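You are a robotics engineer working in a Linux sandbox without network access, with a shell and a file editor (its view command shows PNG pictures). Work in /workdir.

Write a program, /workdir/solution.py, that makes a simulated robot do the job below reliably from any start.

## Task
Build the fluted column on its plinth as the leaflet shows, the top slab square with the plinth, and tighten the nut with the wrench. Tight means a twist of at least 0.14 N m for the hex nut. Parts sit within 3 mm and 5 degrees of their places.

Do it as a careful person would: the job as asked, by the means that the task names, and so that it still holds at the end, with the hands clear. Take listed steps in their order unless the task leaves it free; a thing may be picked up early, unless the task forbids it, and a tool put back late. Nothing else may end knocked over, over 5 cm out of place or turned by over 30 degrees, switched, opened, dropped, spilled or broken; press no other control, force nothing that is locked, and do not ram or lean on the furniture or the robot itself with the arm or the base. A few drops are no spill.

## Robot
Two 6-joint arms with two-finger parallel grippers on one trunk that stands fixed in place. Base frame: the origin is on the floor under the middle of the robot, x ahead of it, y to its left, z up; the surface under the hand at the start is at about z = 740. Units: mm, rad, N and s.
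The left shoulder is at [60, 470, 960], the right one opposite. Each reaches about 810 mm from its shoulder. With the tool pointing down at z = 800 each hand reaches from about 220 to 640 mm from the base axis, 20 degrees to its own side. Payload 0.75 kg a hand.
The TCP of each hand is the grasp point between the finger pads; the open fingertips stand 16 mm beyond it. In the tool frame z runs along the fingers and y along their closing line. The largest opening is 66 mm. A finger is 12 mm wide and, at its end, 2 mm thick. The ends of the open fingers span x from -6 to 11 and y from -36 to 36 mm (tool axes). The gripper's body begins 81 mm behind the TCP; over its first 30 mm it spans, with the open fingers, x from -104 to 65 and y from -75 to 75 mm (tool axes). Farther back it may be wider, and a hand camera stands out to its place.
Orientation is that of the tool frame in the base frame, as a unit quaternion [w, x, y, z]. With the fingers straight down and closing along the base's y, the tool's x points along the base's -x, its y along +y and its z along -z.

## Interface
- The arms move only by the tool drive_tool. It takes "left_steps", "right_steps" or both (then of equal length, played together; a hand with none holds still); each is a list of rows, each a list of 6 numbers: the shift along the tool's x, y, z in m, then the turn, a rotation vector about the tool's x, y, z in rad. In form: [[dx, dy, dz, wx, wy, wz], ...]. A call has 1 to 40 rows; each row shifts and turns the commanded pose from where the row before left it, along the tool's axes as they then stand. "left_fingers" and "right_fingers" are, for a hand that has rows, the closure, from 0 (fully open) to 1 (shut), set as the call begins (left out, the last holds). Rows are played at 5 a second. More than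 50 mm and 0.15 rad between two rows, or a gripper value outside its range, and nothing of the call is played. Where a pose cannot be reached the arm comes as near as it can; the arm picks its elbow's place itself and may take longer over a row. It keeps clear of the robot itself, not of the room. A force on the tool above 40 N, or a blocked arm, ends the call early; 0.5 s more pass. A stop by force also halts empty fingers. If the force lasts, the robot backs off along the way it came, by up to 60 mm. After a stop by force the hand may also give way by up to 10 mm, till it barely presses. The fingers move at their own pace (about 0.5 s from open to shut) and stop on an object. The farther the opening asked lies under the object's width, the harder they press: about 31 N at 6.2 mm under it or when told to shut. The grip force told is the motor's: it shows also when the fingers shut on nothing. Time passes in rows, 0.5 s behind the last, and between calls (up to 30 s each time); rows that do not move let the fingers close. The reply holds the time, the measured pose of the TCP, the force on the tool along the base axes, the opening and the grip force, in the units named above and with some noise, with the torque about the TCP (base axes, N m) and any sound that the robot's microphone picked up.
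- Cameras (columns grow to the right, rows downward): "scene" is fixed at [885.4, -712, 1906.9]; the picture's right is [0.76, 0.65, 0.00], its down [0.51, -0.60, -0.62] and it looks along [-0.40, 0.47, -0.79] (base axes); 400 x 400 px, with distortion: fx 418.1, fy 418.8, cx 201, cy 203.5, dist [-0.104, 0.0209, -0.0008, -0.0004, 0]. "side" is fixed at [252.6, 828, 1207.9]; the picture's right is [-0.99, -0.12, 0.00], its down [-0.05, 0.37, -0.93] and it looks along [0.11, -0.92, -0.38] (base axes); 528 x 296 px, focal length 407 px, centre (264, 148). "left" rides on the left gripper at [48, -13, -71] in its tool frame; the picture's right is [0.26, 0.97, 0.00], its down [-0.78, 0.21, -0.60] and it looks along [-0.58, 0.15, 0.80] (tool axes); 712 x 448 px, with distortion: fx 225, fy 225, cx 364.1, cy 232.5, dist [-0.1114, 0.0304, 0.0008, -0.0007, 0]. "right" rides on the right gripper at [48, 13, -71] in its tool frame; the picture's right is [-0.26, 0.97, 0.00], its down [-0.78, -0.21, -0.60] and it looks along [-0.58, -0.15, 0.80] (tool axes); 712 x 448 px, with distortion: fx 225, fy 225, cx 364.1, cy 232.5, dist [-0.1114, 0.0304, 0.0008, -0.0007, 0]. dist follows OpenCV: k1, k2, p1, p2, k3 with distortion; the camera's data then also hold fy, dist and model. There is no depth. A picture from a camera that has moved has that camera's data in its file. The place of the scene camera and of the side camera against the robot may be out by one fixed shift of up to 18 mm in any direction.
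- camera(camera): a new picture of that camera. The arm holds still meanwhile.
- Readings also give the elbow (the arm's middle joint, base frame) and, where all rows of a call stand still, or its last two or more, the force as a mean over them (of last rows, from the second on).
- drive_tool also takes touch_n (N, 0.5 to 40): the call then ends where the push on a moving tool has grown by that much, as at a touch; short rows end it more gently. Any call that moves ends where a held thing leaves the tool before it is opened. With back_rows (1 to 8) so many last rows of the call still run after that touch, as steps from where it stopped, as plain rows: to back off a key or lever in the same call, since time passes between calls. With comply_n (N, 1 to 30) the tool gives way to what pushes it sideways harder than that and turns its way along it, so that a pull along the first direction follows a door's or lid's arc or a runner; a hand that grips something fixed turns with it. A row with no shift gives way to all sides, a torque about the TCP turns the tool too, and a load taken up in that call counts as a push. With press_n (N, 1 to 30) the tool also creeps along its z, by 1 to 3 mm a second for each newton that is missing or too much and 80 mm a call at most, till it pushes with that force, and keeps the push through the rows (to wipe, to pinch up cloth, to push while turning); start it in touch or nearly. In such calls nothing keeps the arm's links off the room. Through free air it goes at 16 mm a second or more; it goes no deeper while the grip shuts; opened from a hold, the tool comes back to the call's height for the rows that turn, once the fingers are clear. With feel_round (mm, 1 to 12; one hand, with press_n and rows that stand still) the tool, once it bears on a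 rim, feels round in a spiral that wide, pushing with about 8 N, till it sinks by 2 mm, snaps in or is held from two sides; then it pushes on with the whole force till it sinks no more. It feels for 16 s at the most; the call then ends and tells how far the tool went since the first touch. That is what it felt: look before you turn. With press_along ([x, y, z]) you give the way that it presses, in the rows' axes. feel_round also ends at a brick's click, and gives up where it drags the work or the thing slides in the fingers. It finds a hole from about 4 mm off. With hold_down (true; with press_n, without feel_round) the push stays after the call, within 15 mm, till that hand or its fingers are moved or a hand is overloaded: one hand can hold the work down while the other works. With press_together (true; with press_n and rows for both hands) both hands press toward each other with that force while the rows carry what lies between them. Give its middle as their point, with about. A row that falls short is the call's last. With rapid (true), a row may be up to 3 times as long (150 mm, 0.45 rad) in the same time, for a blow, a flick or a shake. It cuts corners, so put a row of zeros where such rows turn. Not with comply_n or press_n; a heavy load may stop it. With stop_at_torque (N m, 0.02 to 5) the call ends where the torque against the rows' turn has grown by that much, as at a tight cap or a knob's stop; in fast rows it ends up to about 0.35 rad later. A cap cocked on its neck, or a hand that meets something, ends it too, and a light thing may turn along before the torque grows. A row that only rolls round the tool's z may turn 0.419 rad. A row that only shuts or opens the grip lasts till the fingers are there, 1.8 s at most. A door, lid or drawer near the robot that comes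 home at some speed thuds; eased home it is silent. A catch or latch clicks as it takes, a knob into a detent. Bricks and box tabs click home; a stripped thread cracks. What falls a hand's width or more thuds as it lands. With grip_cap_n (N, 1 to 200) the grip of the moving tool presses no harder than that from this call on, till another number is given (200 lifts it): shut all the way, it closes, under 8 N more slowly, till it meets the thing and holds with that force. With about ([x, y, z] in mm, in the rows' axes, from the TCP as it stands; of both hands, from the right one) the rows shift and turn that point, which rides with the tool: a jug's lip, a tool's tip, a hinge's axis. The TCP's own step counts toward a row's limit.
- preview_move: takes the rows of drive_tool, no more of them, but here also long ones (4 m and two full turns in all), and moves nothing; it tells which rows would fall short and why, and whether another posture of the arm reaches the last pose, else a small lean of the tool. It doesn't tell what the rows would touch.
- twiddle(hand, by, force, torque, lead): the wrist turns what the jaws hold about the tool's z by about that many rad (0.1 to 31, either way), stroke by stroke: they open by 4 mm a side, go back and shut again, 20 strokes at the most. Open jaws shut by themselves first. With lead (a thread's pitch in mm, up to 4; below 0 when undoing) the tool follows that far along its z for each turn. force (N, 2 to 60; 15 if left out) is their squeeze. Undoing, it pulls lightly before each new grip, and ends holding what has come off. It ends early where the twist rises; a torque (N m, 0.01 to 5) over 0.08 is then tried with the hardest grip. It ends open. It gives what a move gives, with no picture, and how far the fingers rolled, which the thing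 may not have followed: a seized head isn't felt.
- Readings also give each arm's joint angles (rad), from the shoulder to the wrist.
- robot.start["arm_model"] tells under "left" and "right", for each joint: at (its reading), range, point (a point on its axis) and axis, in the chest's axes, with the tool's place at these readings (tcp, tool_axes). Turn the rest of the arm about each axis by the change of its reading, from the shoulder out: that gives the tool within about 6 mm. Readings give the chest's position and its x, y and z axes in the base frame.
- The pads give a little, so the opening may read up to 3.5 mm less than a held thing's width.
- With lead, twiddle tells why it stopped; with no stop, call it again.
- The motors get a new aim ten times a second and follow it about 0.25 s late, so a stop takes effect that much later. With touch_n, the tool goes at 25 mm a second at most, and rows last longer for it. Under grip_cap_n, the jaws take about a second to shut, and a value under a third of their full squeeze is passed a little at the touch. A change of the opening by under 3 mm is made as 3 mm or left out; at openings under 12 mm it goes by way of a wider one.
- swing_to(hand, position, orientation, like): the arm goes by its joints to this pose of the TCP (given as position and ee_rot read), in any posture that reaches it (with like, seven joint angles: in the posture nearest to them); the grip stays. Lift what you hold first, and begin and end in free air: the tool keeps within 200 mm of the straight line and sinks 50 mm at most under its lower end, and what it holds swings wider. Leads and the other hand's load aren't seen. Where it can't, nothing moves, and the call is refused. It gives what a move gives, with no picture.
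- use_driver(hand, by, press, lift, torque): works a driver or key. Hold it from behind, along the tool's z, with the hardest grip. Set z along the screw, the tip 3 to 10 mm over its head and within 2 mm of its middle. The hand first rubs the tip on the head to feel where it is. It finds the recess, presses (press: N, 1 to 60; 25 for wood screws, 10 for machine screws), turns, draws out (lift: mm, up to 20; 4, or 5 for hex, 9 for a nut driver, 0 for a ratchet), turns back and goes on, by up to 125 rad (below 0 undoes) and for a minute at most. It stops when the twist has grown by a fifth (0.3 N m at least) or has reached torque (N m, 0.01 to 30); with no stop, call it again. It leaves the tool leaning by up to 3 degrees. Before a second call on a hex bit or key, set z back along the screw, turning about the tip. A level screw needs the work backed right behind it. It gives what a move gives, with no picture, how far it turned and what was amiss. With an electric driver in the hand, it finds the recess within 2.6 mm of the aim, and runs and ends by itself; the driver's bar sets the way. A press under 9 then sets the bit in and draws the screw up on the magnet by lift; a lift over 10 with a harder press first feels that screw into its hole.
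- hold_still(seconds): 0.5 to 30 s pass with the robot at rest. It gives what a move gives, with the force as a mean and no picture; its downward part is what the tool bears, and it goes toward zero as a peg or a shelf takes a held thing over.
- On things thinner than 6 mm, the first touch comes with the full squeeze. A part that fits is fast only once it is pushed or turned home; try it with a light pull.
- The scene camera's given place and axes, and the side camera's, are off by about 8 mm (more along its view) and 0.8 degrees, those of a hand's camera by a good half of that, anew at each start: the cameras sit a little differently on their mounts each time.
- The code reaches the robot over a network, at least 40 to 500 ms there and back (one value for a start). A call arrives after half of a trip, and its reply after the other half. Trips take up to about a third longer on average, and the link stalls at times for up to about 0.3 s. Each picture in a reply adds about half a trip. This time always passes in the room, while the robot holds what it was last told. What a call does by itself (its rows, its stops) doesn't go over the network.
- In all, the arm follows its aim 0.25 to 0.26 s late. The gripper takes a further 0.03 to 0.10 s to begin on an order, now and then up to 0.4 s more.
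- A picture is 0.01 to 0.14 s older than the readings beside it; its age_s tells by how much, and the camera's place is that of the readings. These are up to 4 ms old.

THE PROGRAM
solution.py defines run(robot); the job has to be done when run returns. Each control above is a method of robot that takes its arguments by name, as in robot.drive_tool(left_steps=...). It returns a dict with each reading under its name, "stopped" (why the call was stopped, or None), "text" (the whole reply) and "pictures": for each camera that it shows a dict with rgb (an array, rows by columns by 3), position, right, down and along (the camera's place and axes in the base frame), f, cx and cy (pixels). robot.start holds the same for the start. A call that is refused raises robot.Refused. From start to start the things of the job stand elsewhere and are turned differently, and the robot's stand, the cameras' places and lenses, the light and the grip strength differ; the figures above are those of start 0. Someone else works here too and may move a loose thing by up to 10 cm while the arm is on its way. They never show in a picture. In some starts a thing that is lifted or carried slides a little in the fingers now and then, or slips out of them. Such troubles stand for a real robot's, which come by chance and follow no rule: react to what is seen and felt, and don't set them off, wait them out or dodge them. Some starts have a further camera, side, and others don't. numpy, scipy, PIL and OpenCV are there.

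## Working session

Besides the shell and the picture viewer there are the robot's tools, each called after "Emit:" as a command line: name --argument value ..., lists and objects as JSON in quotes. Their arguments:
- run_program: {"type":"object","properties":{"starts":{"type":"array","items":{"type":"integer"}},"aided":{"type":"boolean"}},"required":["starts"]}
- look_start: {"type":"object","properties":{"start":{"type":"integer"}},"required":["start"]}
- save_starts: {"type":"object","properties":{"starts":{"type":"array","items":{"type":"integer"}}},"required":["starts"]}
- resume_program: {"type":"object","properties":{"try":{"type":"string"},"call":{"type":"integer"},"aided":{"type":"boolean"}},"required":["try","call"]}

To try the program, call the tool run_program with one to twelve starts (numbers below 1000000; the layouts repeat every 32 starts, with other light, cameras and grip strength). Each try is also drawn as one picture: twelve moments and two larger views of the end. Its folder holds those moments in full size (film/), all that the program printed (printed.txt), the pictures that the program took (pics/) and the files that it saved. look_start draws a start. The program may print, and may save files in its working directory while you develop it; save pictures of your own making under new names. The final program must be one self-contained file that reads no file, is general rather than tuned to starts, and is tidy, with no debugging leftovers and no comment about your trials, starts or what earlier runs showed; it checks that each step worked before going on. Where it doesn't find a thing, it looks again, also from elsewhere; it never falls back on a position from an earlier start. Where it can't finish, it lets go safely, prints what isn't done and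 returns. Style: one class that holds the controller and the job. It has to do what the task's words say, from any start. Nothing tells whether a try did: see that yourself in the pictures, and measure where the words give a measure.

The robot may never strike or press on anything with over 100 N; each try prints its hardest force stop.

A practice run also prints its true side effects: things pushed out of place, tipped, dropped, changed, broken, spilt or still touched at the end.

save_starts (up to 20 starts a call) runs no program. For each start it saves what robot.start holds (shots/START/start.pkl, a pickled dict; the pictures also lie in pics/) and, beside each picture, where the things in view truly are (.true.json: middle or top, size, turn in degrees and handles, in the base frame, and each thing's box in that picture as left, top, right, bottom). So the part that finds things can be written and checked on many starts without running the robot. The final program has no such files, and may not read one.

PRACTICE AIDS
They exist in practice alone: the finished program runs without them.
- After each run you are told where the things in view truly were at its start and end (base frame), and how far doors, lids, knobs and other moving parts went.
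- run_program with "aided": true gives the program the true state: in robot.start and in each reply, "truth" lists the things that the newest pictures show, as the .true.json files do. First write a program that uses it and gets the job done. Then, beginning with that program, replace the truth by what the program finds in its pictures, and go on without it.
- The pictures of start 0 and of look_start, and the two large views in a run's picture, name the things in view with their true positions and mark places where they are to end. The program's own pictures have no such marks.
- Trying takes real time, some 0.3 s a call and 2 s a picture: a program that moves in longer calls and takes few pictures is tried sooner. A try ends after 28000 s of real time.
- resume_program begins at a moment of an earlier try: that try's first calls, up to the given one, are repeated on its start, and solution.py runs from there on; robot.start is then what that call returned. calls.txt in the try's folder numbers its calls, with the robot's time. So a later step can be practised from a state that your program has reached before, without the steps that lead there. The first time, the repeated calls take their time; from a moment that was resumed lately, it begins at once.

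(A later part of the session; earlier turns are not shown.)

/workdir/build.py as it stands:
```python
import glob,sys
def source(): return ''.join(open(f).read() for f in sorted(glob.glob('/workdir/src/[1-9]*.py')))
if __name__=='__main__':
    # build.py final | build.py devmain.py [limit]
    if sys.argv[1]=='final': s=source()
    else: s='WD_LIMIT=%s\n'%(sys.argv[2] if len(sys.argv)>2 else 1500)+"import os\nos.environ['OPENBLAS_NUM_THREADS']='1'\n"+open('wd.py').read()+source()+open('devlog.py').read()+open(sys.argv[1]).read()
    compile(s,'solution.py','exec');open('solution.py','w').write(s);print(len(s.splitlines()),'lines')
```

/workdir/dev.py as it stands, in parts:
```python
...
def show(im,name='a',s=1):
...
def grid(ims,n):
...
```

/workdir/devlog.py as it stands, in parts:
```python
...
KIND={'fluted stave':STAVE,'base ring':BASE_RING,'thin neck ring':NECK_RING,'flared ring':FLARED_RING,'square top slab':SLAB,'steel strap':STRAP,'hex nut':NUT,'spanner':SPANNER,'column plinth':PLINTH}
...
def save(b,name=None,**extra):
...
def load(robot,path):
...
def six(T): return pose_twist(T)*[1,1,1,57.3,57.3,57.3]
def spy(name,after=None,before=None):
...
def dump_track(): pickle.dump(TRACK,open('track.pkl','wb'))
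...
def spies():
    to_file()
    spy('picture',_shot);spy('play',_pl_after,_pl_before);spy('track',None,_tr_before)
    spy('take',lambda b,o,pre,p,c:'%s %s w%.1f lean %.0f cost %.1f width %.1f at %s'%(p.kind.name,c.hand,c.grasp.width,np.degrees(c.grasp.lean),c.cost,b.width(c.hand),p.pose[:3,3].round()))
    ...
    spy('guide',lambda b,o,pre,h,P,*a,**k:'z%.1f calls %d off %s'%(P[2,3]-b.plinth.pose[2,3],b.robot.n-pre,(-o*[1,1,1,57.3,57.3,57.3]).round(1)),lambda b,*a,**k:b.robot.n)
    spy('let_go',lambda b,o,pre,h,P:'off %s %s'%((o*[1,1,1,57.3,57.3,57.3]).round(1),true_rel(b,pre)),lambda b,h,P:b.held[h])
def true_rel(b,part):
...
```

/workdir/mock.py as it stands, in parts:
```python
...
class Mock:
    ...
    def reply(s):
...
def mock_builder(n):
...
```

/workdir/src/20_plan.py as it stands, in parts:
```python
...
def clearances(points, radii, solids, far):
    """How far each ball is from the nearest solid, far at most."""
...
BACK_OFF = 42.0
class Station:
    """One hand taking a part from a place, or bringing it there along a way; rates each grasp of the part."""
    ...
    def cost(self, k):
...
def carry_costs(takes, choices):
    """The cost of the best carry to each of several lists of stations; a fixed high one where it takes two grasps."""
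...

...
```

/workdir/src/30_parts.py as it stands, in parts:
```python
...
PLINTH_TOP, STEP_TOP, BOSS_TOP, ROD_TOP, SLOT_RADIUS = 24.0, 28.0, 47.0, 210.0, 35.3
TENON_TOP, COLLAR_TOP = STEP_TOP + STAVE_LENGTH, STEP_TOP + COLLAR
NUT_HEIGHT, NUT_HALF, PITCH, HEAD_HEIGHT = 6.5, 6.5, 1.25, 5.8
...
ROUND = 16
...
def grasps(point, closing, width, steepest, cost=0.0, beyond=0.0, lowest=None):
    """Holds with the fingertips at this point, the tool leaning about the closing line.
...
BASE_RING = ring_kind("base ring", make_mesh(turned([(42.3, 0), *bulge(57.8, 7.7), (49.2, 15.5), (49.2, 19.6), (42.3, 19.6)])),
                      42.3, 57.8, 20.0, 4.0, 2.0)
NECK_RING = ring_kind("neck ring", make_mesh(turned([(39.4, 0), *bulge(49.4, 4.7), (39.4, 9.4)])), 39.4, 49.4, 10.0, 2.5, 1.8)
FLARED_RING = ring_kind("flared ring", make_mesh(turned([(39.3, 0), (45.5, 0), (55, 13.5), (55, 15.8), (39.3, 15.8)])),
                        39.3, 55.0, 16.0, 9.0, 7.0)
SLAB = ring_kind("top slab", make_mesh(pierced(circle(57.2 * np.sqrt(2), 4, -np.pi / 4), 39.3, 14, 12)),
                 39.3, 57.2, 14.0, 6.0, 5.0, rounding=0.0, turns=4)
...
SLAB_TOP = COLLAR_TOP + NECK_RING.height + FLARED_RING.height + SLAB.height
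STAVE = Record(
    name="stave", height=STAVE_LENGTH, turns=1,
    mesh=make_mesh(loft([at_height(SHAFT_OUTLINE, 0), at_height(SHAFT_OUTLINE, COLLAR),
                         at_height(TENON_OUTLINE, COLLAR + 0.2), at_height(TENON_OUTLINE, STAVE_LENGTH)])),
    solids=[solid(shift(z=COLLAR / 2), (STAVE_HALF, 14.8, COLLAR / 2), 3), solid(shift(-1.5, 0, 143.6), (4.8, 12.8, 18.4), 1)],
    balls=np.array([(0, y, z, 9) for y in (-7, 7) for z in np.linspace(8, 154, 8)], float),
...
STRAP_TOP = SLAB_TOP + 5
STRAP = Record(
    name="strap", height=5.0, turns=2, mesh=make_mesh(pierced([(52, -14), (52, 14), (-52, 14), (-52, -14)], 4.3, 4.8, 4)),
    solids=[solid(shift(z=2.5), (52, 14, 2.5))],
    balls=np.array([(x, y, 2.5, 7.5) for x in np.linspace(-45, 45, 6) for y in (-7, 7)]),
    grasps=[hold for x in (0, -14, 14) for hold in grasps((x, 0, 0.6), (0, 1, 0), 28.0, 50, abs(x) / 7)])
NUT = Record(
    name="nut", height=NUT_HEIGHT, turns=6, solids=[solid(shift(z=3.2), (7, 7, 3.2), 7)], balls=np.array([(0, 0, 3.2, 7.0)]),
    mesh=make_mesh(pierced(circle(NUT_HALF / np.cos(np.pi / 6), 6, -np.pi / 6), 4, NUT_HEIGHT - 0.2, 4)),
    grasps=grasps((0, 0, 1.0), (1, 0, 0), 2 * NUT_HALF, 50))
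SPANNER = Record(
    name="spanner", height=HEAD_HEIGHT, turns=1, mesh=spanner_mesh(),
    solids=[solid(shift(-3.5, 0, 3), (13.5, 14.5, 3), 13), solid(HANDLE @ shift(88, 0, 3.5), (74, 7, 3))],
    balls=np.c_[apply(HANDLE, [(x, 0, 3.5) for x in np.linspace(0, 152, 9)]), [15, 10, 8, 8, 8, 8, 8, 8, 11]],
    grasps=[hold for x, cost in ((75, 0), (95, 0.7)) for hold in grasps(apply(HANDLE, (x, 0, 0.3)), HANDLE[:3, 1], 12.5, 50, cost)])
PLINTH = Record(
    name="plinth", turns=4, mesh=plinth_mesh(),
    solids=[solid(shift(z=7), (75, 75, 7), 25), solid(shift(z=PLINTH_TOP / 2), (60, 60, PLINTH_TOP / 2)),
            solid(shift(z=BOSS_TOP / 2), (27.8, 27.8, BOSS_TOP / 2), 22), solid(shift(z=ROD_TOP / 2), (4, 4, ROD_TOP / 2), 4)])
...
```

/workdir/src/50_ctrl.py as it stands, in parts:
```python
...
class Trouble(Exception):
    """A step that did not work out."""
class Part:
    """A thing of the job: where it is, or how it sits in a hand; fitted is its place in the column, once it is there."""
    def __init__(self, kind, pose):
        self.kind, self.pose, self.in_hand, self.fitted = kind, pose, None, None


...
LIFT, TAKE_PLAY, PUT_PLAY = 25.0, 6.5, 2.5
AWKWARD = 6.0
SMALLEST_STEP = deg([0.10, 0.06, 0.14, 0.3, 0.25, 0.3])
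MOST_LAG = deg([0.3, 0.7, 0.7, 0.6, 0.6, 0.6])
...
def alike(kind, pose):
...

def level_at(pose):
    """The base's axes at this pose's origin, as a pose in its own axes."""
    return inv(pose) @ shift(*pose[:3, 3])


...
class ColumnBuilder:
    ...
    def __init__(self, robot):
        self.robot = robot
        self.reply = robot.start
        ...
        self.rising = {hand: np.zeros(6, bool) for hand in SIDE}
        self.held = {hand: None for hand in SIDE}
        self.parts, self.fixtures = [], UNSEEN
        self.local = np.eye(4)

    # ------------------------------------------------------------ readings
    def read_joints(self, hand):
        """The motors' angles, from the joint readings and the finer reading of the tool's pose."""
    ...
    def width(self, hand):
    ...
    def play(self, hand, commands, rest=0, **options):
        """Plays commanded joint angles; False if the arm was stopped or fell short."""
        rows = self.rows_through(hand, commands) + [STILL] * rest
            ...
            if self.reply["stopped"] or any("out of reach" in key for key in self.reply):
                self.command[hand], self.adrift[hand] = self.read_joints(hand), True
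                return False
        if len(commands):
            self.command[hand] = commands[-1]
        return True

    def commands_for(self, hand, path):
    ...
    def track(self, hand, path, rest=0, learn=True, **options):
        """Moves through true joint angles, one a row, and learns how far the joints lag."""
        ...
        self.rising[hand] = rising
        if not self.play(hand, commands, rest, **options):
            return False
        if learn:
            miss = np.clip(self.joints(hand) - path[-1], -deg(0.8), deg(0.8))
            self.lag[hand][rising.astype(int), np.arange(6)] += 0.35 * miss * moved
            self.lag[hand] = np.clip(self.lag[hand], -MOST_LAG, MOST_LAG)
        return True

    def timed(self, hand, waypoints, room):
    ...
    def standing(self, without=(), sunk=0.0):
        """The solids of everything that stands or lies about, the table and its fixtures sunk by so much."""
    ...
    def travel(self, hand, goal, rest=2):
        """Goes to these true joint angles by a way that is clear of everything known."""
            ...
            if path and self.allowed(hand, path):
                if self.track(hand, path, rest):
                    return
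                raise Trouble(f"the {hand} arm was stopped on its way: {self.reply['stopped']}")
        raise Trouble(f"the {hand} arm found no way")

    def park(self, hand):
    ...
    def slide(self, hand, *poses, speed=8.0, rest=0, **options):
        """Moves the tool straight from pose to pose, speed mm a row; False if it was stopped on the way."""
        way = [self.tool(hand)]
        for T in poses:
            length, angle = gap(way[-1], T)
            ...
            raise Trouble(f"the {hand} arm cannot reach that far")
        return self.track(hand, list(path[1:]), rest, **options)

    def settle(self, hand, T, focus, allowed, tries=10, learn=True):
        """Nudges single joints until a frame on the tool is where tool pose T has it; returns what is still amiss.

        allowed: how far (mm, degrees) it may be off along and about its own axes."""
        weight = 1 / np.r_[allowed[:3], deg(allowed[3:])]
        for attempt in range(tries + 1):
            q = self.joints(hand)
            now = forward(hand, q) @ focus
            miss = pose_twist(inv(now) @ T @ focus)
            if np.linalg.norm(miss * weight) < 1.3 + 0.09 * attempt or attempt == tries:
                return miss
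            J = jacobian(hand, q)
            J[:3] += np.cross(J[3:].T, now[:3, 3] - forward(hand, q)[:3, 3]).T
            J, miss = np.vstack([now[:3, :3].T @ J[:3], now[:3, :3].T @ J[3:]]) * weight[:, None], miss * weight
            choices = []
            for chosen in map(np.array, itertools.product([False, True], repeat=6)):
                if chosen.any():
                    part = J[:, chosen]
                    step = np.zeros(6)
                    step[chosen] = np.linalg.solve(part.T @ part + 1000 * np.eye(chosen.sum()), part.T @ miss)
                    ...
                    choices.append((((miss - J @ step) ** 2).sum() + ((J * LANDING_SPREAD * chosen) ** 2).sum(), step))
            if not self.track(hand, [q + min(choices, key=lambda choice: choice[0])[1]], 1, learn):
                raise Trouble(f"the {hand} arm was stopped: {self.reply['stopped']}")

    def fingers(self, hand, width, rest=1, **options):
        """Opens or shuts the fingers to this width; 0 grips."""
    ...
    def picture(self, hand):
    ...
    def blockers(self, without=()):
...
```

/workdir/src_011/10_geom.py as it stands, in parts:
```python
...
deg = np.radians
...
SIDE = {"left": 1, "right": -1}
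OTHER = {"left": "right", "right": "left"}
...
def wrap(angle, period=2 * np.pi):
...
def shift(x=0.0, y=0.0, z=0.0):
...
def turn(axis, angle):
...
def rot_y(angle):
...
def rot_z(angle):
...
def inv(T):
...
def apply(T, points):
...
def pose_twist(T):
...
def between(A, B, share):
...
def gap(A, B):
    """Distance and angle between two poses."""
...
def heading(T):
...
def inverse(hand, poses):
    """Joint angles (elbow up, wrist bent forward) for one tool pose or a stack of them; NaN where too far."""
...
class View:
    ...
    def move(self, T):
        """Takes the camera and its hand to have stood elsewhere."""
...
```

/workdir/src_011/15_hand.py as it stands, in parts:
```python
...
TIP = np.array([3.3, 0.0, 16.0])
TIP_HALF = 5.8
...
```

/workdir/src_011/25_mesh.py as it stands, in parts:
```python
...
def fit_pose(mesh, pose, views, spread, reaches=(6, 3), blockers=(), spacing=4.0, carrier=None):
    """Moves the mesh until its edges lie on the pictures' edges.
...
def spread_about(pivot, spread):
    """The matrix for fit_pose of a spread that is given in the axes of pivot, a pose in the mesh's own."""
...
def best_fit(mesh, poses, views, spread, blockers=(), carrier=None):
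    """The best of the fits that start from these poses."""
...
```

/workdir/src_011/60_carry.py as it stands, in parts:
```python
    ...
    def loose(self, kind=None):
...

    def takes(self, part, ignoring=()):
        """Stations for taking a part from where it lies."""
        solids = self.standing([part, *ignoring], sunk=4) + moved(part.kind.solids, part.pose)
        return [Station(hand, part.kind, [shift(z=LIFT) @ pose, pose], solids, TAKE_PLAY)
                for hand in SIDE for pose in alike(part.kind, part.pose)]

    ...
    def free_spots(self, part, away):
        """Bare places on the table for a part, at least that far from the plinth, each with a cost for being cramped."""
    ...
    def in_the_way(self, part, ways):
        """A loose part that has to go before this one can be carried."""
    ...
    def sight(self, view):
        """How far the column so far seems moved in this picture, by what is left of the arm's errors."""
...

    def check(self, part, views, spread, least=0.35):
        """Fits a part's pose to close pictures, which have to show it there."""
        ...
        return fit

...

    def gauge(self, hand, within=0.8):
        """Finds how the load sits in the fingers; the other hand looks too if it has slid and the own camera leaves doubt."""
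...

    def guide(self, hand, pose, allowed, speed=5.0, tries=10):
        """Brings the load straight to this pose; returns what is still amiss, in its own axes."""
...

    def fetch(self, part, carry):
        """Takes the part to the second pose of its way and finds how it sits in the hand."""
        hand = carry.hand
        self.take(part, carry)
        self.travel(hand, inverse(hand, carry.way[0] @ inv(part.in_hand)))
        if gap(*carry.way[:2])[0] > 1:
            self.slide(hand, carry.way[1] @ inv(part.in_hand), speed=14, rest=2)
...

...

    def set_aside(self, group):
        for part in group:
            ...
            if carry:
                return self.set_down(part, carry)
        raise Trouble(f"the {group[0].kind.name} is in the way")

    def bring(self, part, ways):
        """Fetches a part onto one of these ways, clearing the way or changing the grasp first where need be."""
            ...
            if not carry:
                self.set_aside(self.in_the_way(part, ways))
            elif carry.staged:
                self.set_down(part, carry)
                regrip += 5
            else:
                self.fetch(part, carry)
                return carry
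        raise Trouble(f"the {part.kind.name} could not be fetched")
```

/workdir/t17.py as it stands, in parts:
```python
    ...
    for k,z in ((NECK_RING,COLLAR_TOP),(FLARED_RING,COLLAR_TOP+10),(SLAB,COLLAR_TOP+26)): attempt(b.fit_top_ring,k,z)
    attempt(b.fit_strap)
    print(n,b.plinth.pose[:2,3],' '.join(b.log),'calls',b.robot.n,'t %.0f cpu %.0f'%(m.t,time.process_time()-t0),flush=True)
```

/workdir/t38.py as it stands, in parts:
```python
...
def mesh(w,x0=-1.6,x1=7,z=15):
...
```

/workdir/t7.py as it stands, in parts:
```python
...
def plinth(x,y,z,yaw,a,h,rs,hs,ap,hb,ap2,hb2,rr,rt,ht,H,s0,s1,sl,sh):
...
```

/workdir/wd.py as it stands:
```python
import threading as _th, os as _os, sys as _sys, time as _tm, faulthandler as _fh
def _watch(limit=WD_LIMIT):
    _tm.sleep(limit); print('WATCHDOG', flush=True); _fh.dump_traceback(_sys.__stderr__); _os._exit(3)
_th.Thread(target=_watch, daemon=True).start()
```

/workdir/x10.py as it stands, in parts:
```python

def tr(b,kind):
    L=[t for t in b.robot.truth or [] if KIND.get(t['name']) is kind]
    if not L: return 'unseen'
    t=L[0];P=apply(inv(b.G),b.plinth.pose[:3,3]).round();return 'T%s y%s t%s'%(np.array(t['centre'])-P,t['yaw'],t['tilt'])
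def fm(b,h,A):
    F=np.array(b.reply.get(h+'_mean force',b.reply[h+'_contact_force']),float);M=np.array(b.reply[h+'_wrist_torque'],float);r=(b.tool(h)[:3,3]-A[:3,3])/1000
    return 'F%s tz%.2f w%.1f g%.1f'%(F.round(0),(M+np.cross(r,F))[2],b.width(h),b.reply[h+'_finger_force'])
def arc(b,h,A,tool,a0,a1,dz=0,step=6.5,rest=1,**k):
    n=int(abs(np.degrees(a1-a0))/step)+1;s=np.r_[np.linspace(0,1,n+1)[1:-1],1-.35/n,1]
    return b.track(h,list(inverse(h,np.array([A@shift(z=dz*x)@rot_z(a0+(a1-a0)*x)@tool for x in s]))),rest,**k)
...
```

```bash
cd /workdir && python3 - <<'E'
def sub(f,a,b,n=1):
    s=open(f).read();assert s.count(a)>=1,(f,a);open(f,'w').write(s.replace(a,b) if n==0 else s.replace(a,b,n))
C='src/50_ctrl.py'
sub(C,'''        self.kind, self.pose, self.in_hand, self.fitted = kind, pose, None, None
''','''        self.kind, self.pose, self.home, self.in_hand, self.fitted = kind, pose, pose, None, None
''')
sub(C,'''        self.held = {hand: None for hand in SIDE}
''','''        self.held = {hand: None for hand in SIDE}
        self.trail = {hand: [] for hand in SIDE}
        self.setbacks = 0
''')
sub(C,'''        """Plays commanded joint angles; False if the arm was stopped or fell short."""''','''        """Plays commanded joint angles, then so many rows of rest."""''')
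sub(C,'''                self.command[hand], self.adrift[hand] = self.read_joints(hand), True
                return False
        if len(commands):
            self.command[hand] = commands[-1]
        return True
''','''                self.command[hand], self.adrift[hand] = self.read_joints(hand), True
                raise Trouble(f"the {hand} arm was stopped: {self.reply['stopped'] or 'out of reach'}")
        if len(commands):
            self.command[hand] = commands[-1]
''')
sub(C,'''        if not self.play(hand, commands, rest, **options):
            return False
''','''        self.play(hand, commands, rest, **options)
''')
sub(C,'''MOST_LAG, MOST_LAG)
        return True
''','''MOST_LAG, MOST_LAG)
''')
sub(C,'''                if self.track(hand, path, rest):
                    return
                raise Trouble(f"the {hand} arm was stopped on its way: {self.reply['stopped']}")
''','''                self.trail[hand] = []
                return self.track(hand, path, rest)
''')
sub(C,'''        """Moves the tool straight from pose to pose, speed mm a row; False if it was stopped on the way."""
        way = [self.tool(hand)]
''','''        """Moves the tool straight from pose to pose, speed mm a row, and notes the way back."""
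        way = [self.tool(hand)]
        self.trail[hand] = self.trail[hand] + way + list(poses[:-1])
''')
sub(C,'''        return self.track(hand, list(path[1:]), rest, **options)
''','''        self.track(hand, list(path[1:]), rest, **options)

    def withdraw(self, hand, *poses, speed=7.0, rest=0):
        """Leaves a narrow place through these poses, or else by the way that the tool came."""
        way_out = list(poses) or self.trail[hand][::-1]
        try:
            if way_out:
                self.slide(hand, *way_out, speed=speed, rest=rest)
        finally:
            self.trail[hand] = way_out[-1:]
        self.trail[hand] = []

    def swivel(self, hand, axis, tool, start, stop, sink=0.0, step=deg(6.5), rest=1, **options):
        """Turns the tool, given in the axes of a pose, about that pose's z from one angle to another."""
        count = int(abs(stop - start) / step) + 1
        shares = np.r_[np.linspace(0, 1, count + 1)[1:-1], 1 - 0.35 / count, 1]
        path = inverse(hand, np.array([axis @ shift(z=-sink * s) @ rot_z(start + (stop - start) * s) @ tool for s in shares]))
        if np.isnan(path).any():
            raise Trouble(f"the {hand} arm cannot turn that far")
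        self.track(hand, list(path), rest, learn=False, **options)
''')
sub(C,'''            if not self.track(hand, [q + min(choices, key=lambda choice: choice[0])[1]], 1, learn):
                raise Trouble(f"the {hand} arm was stopped: {self.reply['stopped']}")
''','''            self.track(hand, [q + min(choices, key=lambda choice: choice[0])[1]], 1, learn)
''')
K='src/60_carry.py'
sub(K,'''    def takes(self, part, ignoring=()):''','''    def whim(self, kind):
        """Random extra costs for a kind's grasps, so that what went wrong is tried in another way."""
        return self.rng.uniform(0, min(self.setbacks, 3), len(kind.grasps)) + self.rng.uniform(0, min(self.setbacks, 3))

    def takes(self, part, ignoring=()):''')
sub(K,"pose, pose], solids, TAKE_PLAY)\n                for hand in SIDE for pose in alike(part.kind, part.pose)]","pose, pose], solids, TAKE_PLAY, self.whim(part.kind))\n                for hand in SIDE for pose in alike(part.kind, part.pose)]")
s=open(K).read()
a=s.index("    def check(self");b=s.index("    def gauge(self")
s=s[:a]+'''    def check(self, part, views, slack, depth):
        """Fits a part's pose to close pictures, which have to show it within about so many mm across and in height."""
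        level = np.abs(part.pose[2, :3]).max() > 0.9995
        tilt = 0.003 if level else 1.5 / part.kind.mesh.radius
        spread = spread_about(level_at(part.pose @ shift(*part.kind.mesh.middle)), [slack, slack, depth, tilt, tilt, 0.02 + 0.7 / part.kind.mesh.radius])
        spread = spread_about(shift(*part.kind.mesh.middle), np.ones(6)) @ spread
        fit = fit_pose(part.kind.mesh, part.pose, views, spread, (10, 5, 3), self.blockers([part]))
        if fit.score < 0.35:
            raise Trouble(f"the {part.kind.name} is not where it was expected")
        part.pose = fit.pose @ (rot_z(heading(inv(fit.pose) @ part.pose)) if part.kind.turns == ROUND else np.eye(4))
        return fit

    def take(self, part, carry):
        """Picks the part up, after two close looks at it."""
        hand, hold = carry.hand, carry.grasp
        self.park(OTHER[hand])
        self.fingers(hand, hold.width + 2 * TAKE_PLAY)
        part.pose = carry.start
        self.travel(hand, inverse(hand, part.pose @ hold.tool @ shift(z=-BACK_OFF)))
        views = [self.picture(hand)]
        self.check(part, views, 2.0, 0.7)
        self.slide(hand, part.pose @ hold.tool @ shift(z=-18), rest=2)
        views.append(self.picture(hand))
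        self.check(part, views, 1.2, 1.5)
        T = part.pose @ hold.tool
        self.slide(hand, T, speed=4, rest=1)
        self.settle(hand, T, shift(*TIP), [1.2, 0.9, 0.9, 1.5, 2, 1.5], tries=4, learn=False)
        self.fingers(hand, 0, rest=2)
        if not -4.5 < self.width(hand) - hold.width < 4:
            raise Trouble(f"the {part.kind.name} is not between the fingers")
        part.in_hand = inv(self.tool(hand)) @ part.pose
        part.in_hand[1, 3] -= apply(part.in_hand @ hold.tool, TIP)[1]
        part.fitted, self.held[hand] = None, part
        self.withdraw(hand, shift(z=LIFT) @ self.tool(hand))

'''+s[b:]
a=s.index("    def guide(self");b=s.index("    def set_aside(self")
s=s[:a]+'''    def guide(self, hand, poses, allowed, speed=5.0, tries=10, touching=False):
        """Brings the load straight through these poses; returns what is still amiss at the last, in its own axes."""
        part = self.held[hand]
        way = [self.local @ pose @ inv(part.in_hand) for pose in poses]
        self.slide(hand, *way, speed=speed, rest=1, learn=not touching)
        return self.settle(hand, way[-1], part.in_hand, allowed, tries, learn=not touching)

    def load_pose(self, hand):
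        return inv(self.local) @ self.tool(hand) @ self.held[hand].in_hand

    def convey(self, hand, way):
        """Takes the load to the second pose of its way and finds how it sits in the hand."""
        tool = inv(self.held[hand].in_hand)
        self.travel(hand, inverse(hand, way[0] @ tool))
        if gap(*way[:2])[0] > 1:
            self.slide(hand, way[1] @ tool, speed=14, rest=2)
        self.gauge(hand)

    def release(self, hand, resting, play=PUT_PLAY + 1):
        part = self.held[hand]
        part.pose, part.in_hand, self.held[hand] = resting, None, None
        self.trail[hand] = [self.tool(hand) @ shift(z=-BACK_OFF)]
        self.fingers(hand, self.width(hand) + 2 * play, rest=3)
        self.withdraw(hand, rest=2)

    def let_go(self, hand, resting):
        """Opens the fingers a little, backs them off the load, and returns how far from that pose it has come to rest."""
        part, released = self.held[hand], self.load_pose(hand)
        self.release(hand, resting)
        view = self.picture(hand)
        view.move(inv(self.sight(view)))
        starts = [between(resting, released, share) for share in np.linspace(0, 1, int(gap(resting, released)[0] / 6) + 2)]
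        fit = best_fit(part.kind.mesh, starts, [view], [1.2, 1.2, 1.5, 0.02, 0.02, 0.04], self.blockers([part]))
        if fit.score < 0.3:
            raise Trouble(f"the {part.kind.name} did not stay where it was put")
        part.pose = fit.pose
        return pose_twist(inv(resting) @ fit.pose)

    def set_down(self, hand, way):
        self.convey(hand, way)
        self.local = np.eye(4)
        self.guide(hand, [shift(z=6) @ way[-1]], [3, 3, 1.5, 0.5, 0.5, 3], tries=5)
        self.guide(hand, way[-1:], [3, 3, 1.2, 0.8, 0.8, 3], speed=2, tries=2, touching=True)
        self.let_go(hand, way[-1])

    def unload(self, hand):
        """Sets the load down in the grasp that it has: where it came from, or else on a bare place."""
        part = self.held[hand]
        as_held = Record(grasps=[Record(tool=inv(part.in_hand), width=self.width(hand))])
        places = [(shift(*spot) @ rot_z(yaw) @ shift(*-part.kind.mesh.middle[:2]), cramped)
                  for (spot, cramped), yaw in itertools.product(self.free_spots(part, 140), deg(np.arange(0, 360, 30)))]
        solids = self.standing(sunk=4)
        stations = [Station(hand, as_held, [shift(z=LIFT) @ pose] * 2 + [pose], solids, PUT_PLAY, extra)
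                    for pose, extra in places + [(part.home, -20 if part.kind is SPANNER else 20)]]
        for station in sorted(stations, key=lambda station: station.bound[0])[:80]:
            if np.isfinite(station.bound[0]) and np.isfinite(station.cost(0)):
                return self.set_down(hand, station.way)
        raise Trouble(f"there is no place to set the {part.kind.name} down")

'''+s[b:]
s=s.replace('''                return self.set_down(part, carry)
        raise''','''                self.take(part, carry)
                return self.set_down(carry.hand, carry.way)
        raise''')
s=s.replace('''                self.set_aside(self.in_the_way(part, ways))
            elif carry.staged:
                self.set_down(part, carry)
                regrip += 5
            else:
                self.fetch(part, carry)
                return carry
''','''                self.set_aside(self.in_the_way(part, ways))
                continue
            self.take(part, carry)
            if not carry.staged:
                self.convey(carry.hand, carry.way)
                return carry
            self.set_down(carry.hand, carry.way)
            regrip += 5
''')
s=s.replace('''        spread = spread_about(level_at(part.pose @ shift(*part.kind.mesh.middle)), [slack, slack, depth, tilt, tilt, 0.02 + 0.7 / part.kind.mesh.radius])
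        spread = spread_about(shift(*part.kind.mesh.middle), np.ones(6)) @ spread
''','''        spread = spread_about(level_at(part.pose, part.kind.mesh.middle),
                              [slack, slack, depth, tilt, tilt, 0.02 + 0.7 / part.kind.mesh.radius])
''')
open(K,'w').write(s)
sub(C,'''def level_at(pose):
    """The base's axes at this pose's origin, as a pose in its own axes."""
    return inv(pose) @ shift(*pose[:3, 3])''','''def level_at(pose, point):
    """The base's axes at a point of a thing, as a pose in the thing's own axes."""
    return inv(pose) @ shift(*apply(pose, point))''')
E
cat > src/70_job.py <<'E'

    # ------------------------------------------------------------ the steps of the job

    def on_plinth(self, z):
        return self.plinth.pose @ shift(z=z)

    def off_axis(self, pose):
        return np.linalg.norm((pose[:3, 3] - self.plinth.pose[:3, 3])[:2])

    def seat(self, hand, seat, allowed):
        """Lets the load go; it counts as fitted if it is seen within so many mm (across, up) and degrees (tilt, turn)."""
        part = self.held[hand]
        off = np.abs(self.let_go(hand, seat))
        if (np.array([np.hypot(*off[:2]), off[2], *np.degrees([np.hypot(*off[3:5]), off[5]])]) < allowed).all():
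            part.fitted = seat

    def fit_base_ring(self):
        part = self.loose(BASE_RING)[0]
        heights = (32, 32, 7, 3) if self.off_axis(part.pose) < 25 else (205, 32, 110, 7, 3)
        carry = self.bring(part, [([seat @ shift(z=z) for z in heights], 0)
                                  for seat in alike(BASE_RING, self.on_plinth(PLINTH_TOP))])
        seat = carry.way[-1] @ shift(z=-3)
        self.guide(carry.hand, [seat @ shift(z=8)], [0.5, 0.5, 1.0, 0.7, 0.7, 5])
        drop = max(STEP_TOP - PLINTH_TOP + 0.3 - self.fingertip_level(carry.hand), 1)
        self.guide(carry.hand, [seat @ shift(z=drop)], [0.6, 0.6, 1.2, 1.5, 1.5, 5], speed=2, tries=3, touching=True)
        self.seat(carry.hand, seat, [2.2, 1.7, 1.6, 180])

    def fingertip_level(self, hand):
        """The height of the fingertips' lower corner in the load's own axes."""
        return apply(inv(self.held[hand].in_hand), TIP + [[TIP_HALF, 0, 0], [-TIP_HALF, 0, 0]])[:, 2].min()

    def slot(self, k):
        return self.plinth.pose @ rot_z(k * np.pi / 4) @ shift(SLOT_RADIUS, 0, STEP_TOP)

    def fit_stave(self):
        """Stands the next stave in a slot: of all pairings of staves with slots, a pair that is easy now."""
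        staves = self.loose(STAVE)
        slots = [slot for slot in map(self.slot, range(8))
                 if all(gap(part.fitted, slot)[0] > 8 for part in self.parts if part.fitted is not None)]
        astray = [part for part in staves if self.off_axis(part.pose) < 65]
        if astray:
            staves, slots = astray[:1], [min(slots, key=lambda slot: gap(slot, astray[0].pose)[0])]
        ways = [[([slot @ shift(22, 0, 34)] * 2 + [slot @ shift(-0.8, 0, 22), slot @ shift(-0.7, 0, drop)], extra)
                 for drop, extra in ((3, 0), (10, 1))] for slot in slots]
        puts = [self.puts(staves[0], way, ignoring=staves) for way in ways]
        ideal = np.array([carry_costs(self.takes(part, ignoring=staves), puts) for part in staves])
        puts = [self.puts(Part(STAVE, None), way) for way in ways]
        present = np.array([carry_costs(self.takes(part), puts) for part in staves])
        i, j = min(zip(*linear_sum_assignment(ideal + 0.3 * present)), key=lambda pair: present[pair] - 0.5 * ideal[pair])
        carry = self.bring(staves[i], ways[j])
        hand, way = carry.hand, carry.way
        self.guide(hand, [way[2] @ shift(6)], [2, 1.0, 1.5, 0.6, 0.8, 2], tries=3)
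        self.guide(hand, [way[2]], [0.7, 0.7, 1.4, 0.4, 0.5, 1.2], speed=3, tries=6, touching=True)
        self.guide(hand, [way[3]], [1.5, 0.8, 1.8, 0.5, 0.6, 1.5], speed=3, tries=4, touching=True)
        self.seat(hand, slots[j], [2.8, 3.0, 1.3, 4])

    def fit_top_ring(self, kind, seat_height):
        """Slips a ring over the tenons like a lid, the side away from the fingers first, and lets it slide home."""
        part = self.loose(kind)[0]
        steep = min(deg(12), np.arcsin((TENON_TOP - seat_height - 2) / kind.outer))
        hooking = [shift(-3, 0, z) @ rot_y(-steep) for z in (32, 4 + kind.outer * np.sin(steep), 2)]
        tops = alike(kind, self.on_plinth(TENON_TOP))[::max(kind.turns // 8, 1)]
        carry = self.bring(part, [([top @ step for step in hooking + [np.eye(4)] * 0 + [shift(z=1.5)]], 0) for top in tops])
        hand, top = carry.hand, carry.way[-1] @ shift(z=-1.5)
        depth = min(self.fingertip_level(hand) - 0.3, 4)
        closing = [shift(-1.5, 0, 0) @ rot_y(-steep), shift(0.6, 0, -2.2) @ rot_y(-0.55 * steep),
                   shift(0.6, 0, -2 - depth) @ rot_y(-deg(3))]
        self.guide(hand, [top @ shift(z=5) @ hooking[2]], [1.0, 0.5, 1.2, 0.7, 1, 2], speed=3)
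        self.guide(hand, [top @ hooking[2]], [1.0, 0.4, 1.2, 0.7, 1, 2], speed=2, tries=4, touching=True)
        self.guide(hand, [top @ step for step in closing], [1.2, 1.2, 0.9, 1.5, 1.5, 3], speed=1.2, tries=2, touching=True)
        self.seat(hand, top @ shift(z=seat_height - TENON_TOP), [2.8, 2.5, 3, 4 if kind is SLAB else 180])

    def thread_on(self, hand, top, depth):
        """Lowers the load's hole over the rod's tip by so much; top is its pose on the tip."""
        for attempt in range(5):
            aside = shift(*self.rng.normal(0, 0.4 * min(attempt, 2), 2))
            self.guide(hand, [top @ aside @ shift(z=2.5)], [0.4, 0.4, 0.9, 0.8, 0.8, 2], speed=4)
            self.guide(hand, [top @ aside @ shift(z=-depth)], [1, 1, 1, 1, 1, 2], speed=1.5, tries=0, touching=True)
            self.gauge(hand)
            if (inv(top) @ self.load_pose(hand))[2, 3] < -depth / 2:
                return
            self.guide(hand, [top @ shift(z=6)], [2, 2, 2, 2, 2, 3], speed=3, tries=0)
            self.gauge(hand)
        raise Trouble(f"the {self.held[hand].kind.name} does not go onto the rod")

    def fit_strap(self):
        part, seats = self.loose(STRAP)[0], alike(STRAP, self.on_plinth(SLAB_TOP) @ rot_z(np.pi / 2))
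        heights = (26, 26, 8, 1) if self.off_axis(part.pose) < 8 else (32, 23, 8, 1)
        carry = self.bring(part, [([seat @ shift(z=z) for z in heights], 0) for seat in seats])
        seat = carry.way[-1] @ shift(z=-1)
        self.thread_on(carry.hand, seat @ shift(z=ROD_TOP - SLAB_TOP), 5.5)
        self.guide(carry.hand, [seat @ shift(z=1.5)], [1.5, 1.5, 1.2, 1.5, 1.5, 0.8], speed=2.5, tries=4, touching=True)
        self.seat(carry.hand, seat, [2.8, 2.5, 3, 3])

    def start_nut(self):
        """Sets the nut on the rod's thread and gives it its first turn."""
        part, tops = self.loose(NUT)[0], [self.on_plinth(ROD_TOP) @ rot_z(yaw) for yaw in deg(np.arange(0, 360, 15))]
        ways = [([top @ shift(z=20), top @ shift(z=7)] + [top @ shift(z=-4) @ rot_z(-a) for a in deg(np.arange(0, sweep + 1, 30))], extra)
                for top in tops for sweep, extra in ((120, 0), (60, 1.5))]
        carry = self.bring(part, ways)
        hand, sweep = carry.hand, deg(30) * (len(carry.way) - 3)
        self.thread_on(hand, carry.way[2] @ shift(z=4), 4.7)
        seat = carry.way[2] @ shift(z=-0.7)
        self.swivel(hand, self.local @ seat, inv(part.in_hand), 0, -sweep, PITCH * sweep / (2 * np.pi))
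        self.seat(hand, seat @ rot_z(-sweep), [2.5, 3.0, 8, 180])

    def spot_nut(self, hand, nut):
        """Finds the nut's height and turn on the rod; returns how far (rad) it is turned from where it was thought."""
        view = self.picture(hand)
        self.local = self.sight(view)
        view.move(inv(self.local))
        fit = best_fit(NUT.mesh, [nut.pose @ rot_z(a) for a in deg([0, 20, -20])], [view], [0.7, 0.7, 1.5, 0.03, 0.03, 0.2], self.blockers([nut]))
        if fit.score < 0.3:
            raise Trouble("the nut is not to be seen on the rod")
        off = wrap(heading(inv(nut.pose) @ fit.pose), np.pi / 3)
        nut.pose = self.on_plinth(fit.pose[2, 3] - self.plinth.pose[2, 3]) @ rot_z(heading(inv(self.plinth.pose) @ nut.pose) + off)
        return off

    def plan_strokes(self, nut):
        """The hand and grasp, the nut's pose at the start of a stroke, and the widest sweep that is easy."""
        solids, best = self.standing([nut], sunk=4), None
        for sweep, hand, pose in itertools.product(deg([180, 120, 60]), SIDE, alike(NUT, nut.pose)):
            station = Station(hand, NUT, [pose @ rot_z(-a) for a in np.linspace(sweep + 0.05, -0.15, 9)], solids, 8, self.whim(NUT))
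            for k in np.argsort(station.bound):
                rest = NUT.grasps[k].cost + 10 / sweep
                if station.bound[k] + rest < (best.cost if best else np.inf) and np.isfinite(station.cost(k)):
                    best = Record(cost=station.bound[k] + rest, hand=hand, grasp=NUT.grasps[k], start=pose, sweep=sweep)
        if not best:
            raise Trouble("no hand can turn the nut")
        return best

    def run_nut_down(self, nut):
        """Spins the nut down to the strap, in a grip too light to tighten it."""
        plan = self.plan_strokes(nut)
        hand, tool, wide = plan.hand, plan.grasp.tool, 2 * NUT_HALF + 15
        nut.pose = plan.start
        self.park(OTHER[hand])
        self.fingers(hand, wide)
        self.travel(hand, inverse(hand, nut.pose @ shift(z=16) @ tool))
        self.slide(hand, nut.pose @ shift(z=4) @ tool, rest=2)
        self.spot_nut(hand, nut)
        heights, stalls = [], 0
        while stalls < 2:
            heights.append(nut.pose[2, 3] - self.plinth.pose[2, 3] - STRAP_TOP)
            left = np.median(heights[-3:])
            if len(heights) > 110 or (len(heights) > 16 and left > 1.5 and np.median(heights[-16:-13]) - left < 0.8):
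                raise Trouble("the nut does not run down")
            at = heading(inv(plan.start) @ nut.pose) - (2 * np.pi if heading(inv(plan.start) @ nut.pose) > 1 else 0)
            stop = -plan.sweep if left > 1.0 + plan.sweep / 4 else deg(30) * (round(at / deg(30)) - 1)
            axis = self.local @ nut.pose @ rot_z(-at)
            hold = shift(z=-np.clip(left - 1.2, -0.4, 2)) @ tool
            self.slide(hand, axis @ rot_z(at) @ hold, speed=3, rest=1, learn=False)
            self.settle(hand, axis @ rot_z(at) @ hold, shift(*TIP), [1.5, 1.2, 1.1, 2, 2, 3], tries=2, learn=False)
            self.fingers(hand, 0, rest=2, grip_cap_n=LIGHT_GRIP)
            sink = PITCH * (at - stop) / (2 * np.pi)
            self.swivel(hand, axis, hold, at, stop, sink)
            self.fingers(hand, wide, grip_cap_n=200)
            anew = 0.0 if stop < 0.01 - plan.sweep else stop
            self.swivel(hand, axis @ shift(z=2.5 - sink), tool, stop, anew, -1.0, deg(7.8), rest=2)
            nut.pose = nut.pose @ shift(z=-sink) @ rot_z(anew - at)
            behind = self.spot_nut(hand, nut)
            stalls = stalls + 1 if abs(behind) > deg(11) and left < 1.5 else 0
        self.withdraw(hand, shift(z=25) @ self.tool(hand))
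E
sed -i 's/ + \[np.eye(4)\] \* 0 + / + /' src/70_job.py
sed -i 's/^AWKWARD = 6.0/AWKWARD, LIGHT_GRIP = 6.0, 5.0/' src/50_ctrl.py
ls runs/011_start52; grep -n "def guide\|spy('guide'" -r src devlog.py
```

```text
calls.txt
ck_111.pkl
ck_139.pkl
ck_160.pkl
ck_192.pkl
ck_226.pkl
ck_263.pkl
ck_30.pkl
ck_53.pkl
ck_76.pkl
film
film.png
log.txt
pics
printed.txt
shots.pkl
solution.py
track.pkl
src/60_carry.py:152:    def guide(self, hand, poses, allowed, speed=5.0, tries=10, touching=False):
devlog.py:108:    spy('guide',lambda b,o,pre,h,P,*a,**k:'z%.1f calls %d off %s'%(P[2,3]-b.plinth.pose[2,3],b.robot.n-pre,(-o*[1,1,1,57.3,57.3,57.3]).round(1)),lambda b,*a,**k:b.robot.n)
```

```bash
cd /workdir && python3 - <<'E'
def sub(f,a,b,n=1):
    s=open(f).read();assert s.count(a)>=1,(f,a);open(f,'w').write(s.replace(a,b) if n==0 else s.replace(a,b,n))
J='src/70_job.py'
sub(J,'''            at = heading(inv(plan.start) @ nut.pose) - (2 * np.pi if heading(inv(plan.start) @ nut.pose) > 1 else 0)
            stop = -plan.sweep if left > 1.0 + plan.sweep / 4 else deg(30) * (round(at / deg(30)) - 1)
            axis = self.local @ nut.pose @ rot_z(-at)
''','''            at = heading(inv(plan.start) @ nut.pose)
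            level = nut.pose @ rot_z(-at)
            at += deg(60) * (int(at < deg(15) - plan.sweep) - int(at > deg(15)))
            stop = -plan.sweep if left > 0.7 + plan.sweep / 4 else deg(30) * (round(at / deg(30)) - 1)
            axis = self.local @ level
''')
sub(J,"            nut.pose = nut.pose @ shift(z=-sink) @ rot_z(anew - at)\n","            nut.pose = level @ shift(z=-sink) @ rot_z(anew)\n")
sub(J,'''        off = np.abs(self.let_go(hand, seat))
        if (np.array([np.hypot(*off[:2]), off[2], *np.degrees([np.hypot(*off[3:5]), off[5]])]) < allowed).all():
            part.fitted = seat
''','''        off = self.let_go(hand, seat)
        if (np.abs([np.hypot(*off[:2]), off[2], *np.degrees([np.hypot(*off[3:5]), off[5]])]) < allowed).all():
            part.fitted, part.pose = seat, seat @ rot_z(off[5])
''')
D='devlog.py'
sub(D,"'z%.1f calls %d off %s'%(P[2,3]-b.plinth.pose[2,3],b.robot.n-pre,(-o*[1,1,1,57.3,57.3,57.3]).round(1))","'z%.1f calls %d off %s F%s'%(P[-1][2,3]-b.plinth.pose[2,3],b.robot.n-pre,(-o*[1,1,1,57.3,57.3,57.3]).round(1),np.round(b.reply[h+'_contact_force']))")
sub(D,"    spy('let_go',","    spy('spot_nut',lambda b,o,pre,h,p:'z%.2f behind %.0f %s'%(p.pose[2,3]-b.plinth.pose[2,3]-STRAP_TOP,np.degrees(o),tr(b,NUT)))\n    spy('plan_strokes',lambda b,o,pre,p:'%s lean %.0f sweep %.0f cost %.1f'%(o.hand,np.degrees(o.grasp.lean),np.degrees(o.sweep),o.cost))\n    spy('let_go',")
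open(D,'a').write('''
def tr(b,kind):
    L=[t for t in b.robot.truth or [] if KIND.get(t['name']) is kind]
    if not L: return 'unseen'
    t=L[0];P=apply(inv(b.G),b.plinth.pose[:3,3]).round();return 'T%s y%s t%s'%(np.array(t['centre'])-P,t['yaw'],t['tilt'])
def fm(b,h,A):
    F=np.array(b.reply.get(h+'_mean force',b.reply[h+'_contact_force']),float);M=np.array(b.reply[h+'_wrist_torque'],float);r=(b.tool(h)[:3,3]-A[:3,3])/1000
    return 'F%s tz%.2f w%.1f g%.1f'%(F.round(0),(M+np.cross(r,F))[2],b.width(h),b.reply[h+'_finger_force'])
''')
E
cat > x11.py <<'E'

def staves_true(b):
    P=apply(inv(b.G),b.plinth.pose[:3,3]).round()
    return [(round(float(np.hypot(*(t['centre']-P)[:2])),1),t['tilt']) for t in b.robot.truth or [] if t['name']=='fluted stave']
def spanner_test(b,nut):
    part=b.loose(SPANNER)[0];ways=[]
    for P,(sweep,extra) in itertools.product(alike(NUT,nut.pose@rot_z(deg(30))@shift(z=1.0)),((90,0),(60,1),(30,4))):
        ways.append(([P@shift(-25,0,25),P@shift(-25,0,4),P@shift(-20)]+[P@rot_z(-a) for a in deg(np.arange(0,sweep+1,30))],extra))
    c=b.bring(part,ways);h=c.hand;P=c.way[3];sweep=30*(len(c.way)-4);print('sweep',sweep,tr(b,SPANNER),tr(b,NUT));save(b)
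    b.guide(h,[P@shift(-20)],[1.5,.6,.7,1,.7,1]);b.gauge(h)
    b.guide(h,[P@shift(-15)],[1.5,.6,.7,1,.7,1],speed=2,tries=6)
    b.guide(h,[P],[1.2,1.2,1.2,1,1,1],speed=2,tries=1,touching=True);b.gauge(h);print('in',six(inv(P)@b.load_pose(h)).round(1),tr(b,SPANNER),tr(b,NUT),fm(b,h,P));save(b,P=P,h=h,sweep=sweep)
    A=b.local@P;tool=inv(part.in_hand);last=[];a=0
    for a in np.arange(0,sweep-1,3):
        b.swivel(h,A,tool,-deg(a),-deg(a+3),step=deg(1),rest=3);m=fm(b,h,P);b.picture(h)
        print(b.robot.n,'turn',a+3,six(inv(A)@b.tool(h)@part.in_hand).round(1),'S',tr(b,SPANNER),'N',tr(b,NUT),'P',tr(b,PLINTH),m)
        T=[t for t in b.robot.truth if t['name']=='hex nut'];last.append(T[0]['yaw'] if T else None)
        if len(last)>6 and last[-1]==last[-6] and T: break
    save(b);y=last[-1];back=0
    for k in range(7):
        if k*3>=a: break
        b.swivel(h,A,tool,-deg(a+3-3*k),-deg(a-3*k),step=deg(1),rest=3);m=fm(b,h,P);b.picture(h)
        print(b.robot.n,'back',a-3*k,six(inv(A)@b.tool(h)@part.in_hand).round(1),'S',tr(b,SPANNER),'N',tr(b,NUT),'P',tr(b,PLINTH),m)
        T=[t for t in b.robot.truth if t['name']=='hex nut']
        if T and T[0]['yaw']!=y: break
    b.gauge(h);S=b.load_pose(h);b.withdraw(h,*[b.local@S@x@inv(part.in_hand) for x in(shift(-22),shift(-25,0,25))],speed=3);b.picture(h);print('out',tr(b,NUT),tr(b,PLINTH))
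    b.unload(h)
def run(robot):
    b=load(robot,'/workdir/runs/011_start52/ck_263.pkl');spies()
    b.trail={h:[] for h in SIDE};b.setbacks=0;b.lag={h:np.zeros((2,6)) for h in SIDE}
    for p in b.parts:
        p.home=p.pose
        if p.fitted is not None and p.kind is not PLINTH: p.pose=p.fitted=p.fitted@shift(z=.4)
    try:
        for kind,f,a in ((NECK_RING,b.fit_top_ring,(NECK_RING,COLLAR_TOP)),(FLARED_RING,b.fit_top_ring,(FLARED_RING,COLLAR_TOP+10)),(SLAB,b.fit_top_ring,(SLAB,COLLAR_TOP+26)),(STRAP,b.fit_strap,()),(NUT,b.start_nut,())):
            for k in range(3):
                if b.loose(kind): f(*a);save(b);print('   staves',staves_true(b),tr(b,PLINTH))
            if b.loose(kind): raise Trouble('gave up')
        nut=[p for p in b.parts if p.kind is NUT][0];b.run_nut_down(nut);save(b);spanner_test(b,nut)
    except Exception: traceback.print_exc(file=_sys.stdout)
    dump_track();print('cpu',time.process_time())
E
sed -i 's/attempt(b.fit_strap)/attempt(b.fit_strap);attempt(b.start_nut)/' t17.py
python3 - <<'E'
s=open('/workdir/mock.py').read()
open('/workdir/mock.py','w').write(s)
E
python3 t17.py 20 0 13 6 && python3 build.py x11.py 2400
```

```text
20 [ 465. -110.] r-30(5.4) | r-20(3.1) r-10(2.6) r+10(2.6) [there is no way to carry the strap] r-20(3.0) calls 96 t 177 cpu 2
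0 [415. -10.] r-30(5.4) | r-20(3.3) r-20(2.7) r+20(2.7) l-50(3.0) r-20(4.9) calls 121 t 216 cpu 2
13 [465.  40.] r-30(5.5) | r-30(3.8) r-30(3.4) r-40(3.2) l-30(5.2) l-20(6.0) calls 119 t 206 cpu 2
6 [515. -10.] r-30(5.5) | r-30(3.7) r-30(3.6) r-40(3.2) r-50(3.3) r-40(6.0) calls 116 t 204 cpu 2
1758 lines
```

```bash
cd /workdir && cat > t41.py <<'E'
exec(open('mock.py').read())
def topview(b,c,R=170,s=1.6):
    N=int(2*R*s);X,Y=np.meshgrid(c[0]+R-np.arange(N)/s,c[1]+R-np.arange(N)/s,indexing='ij');im=np.zeros((N,N,3),np.uint8)+np.uint8([40,90,40])
    S=b.standing()[1:]
    for z in (742,747,753,758,765,775,800,880):
        P=np.dstack([X,Y,np.full(X.shape,z)]).reshape(-1,3);m=clearances(P,0.,S,3).reshape(N,N)<0
        im[m]=np.clip([90+(z-740)*5,80+(z-740)*3,60+(z-740)*1.2],0,255)
    return im
if __name__=='__main__':
    ims=[]
    for n,k in((20,STRAP),(22,STRAP),(4,STRAP),(7,STRAP),(11,None),(19,None),(31,None),(13,STRAP)):
        b,m=mock_builder(n);p=b.loose(k)[0] if k else [p for p in b.loose(STAVE) if p.pose[2,2]<.5][0]
        im=topview(b,apply(p.pose,p.kind.mesh.middle),170,1.1);cv2.putText(im,str(n),(5,20),0,.7,(255,255,0),2);ims.append(im)
    show(grid(ims,4))
E
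python3 t41.py
```

```text
(no output)
```

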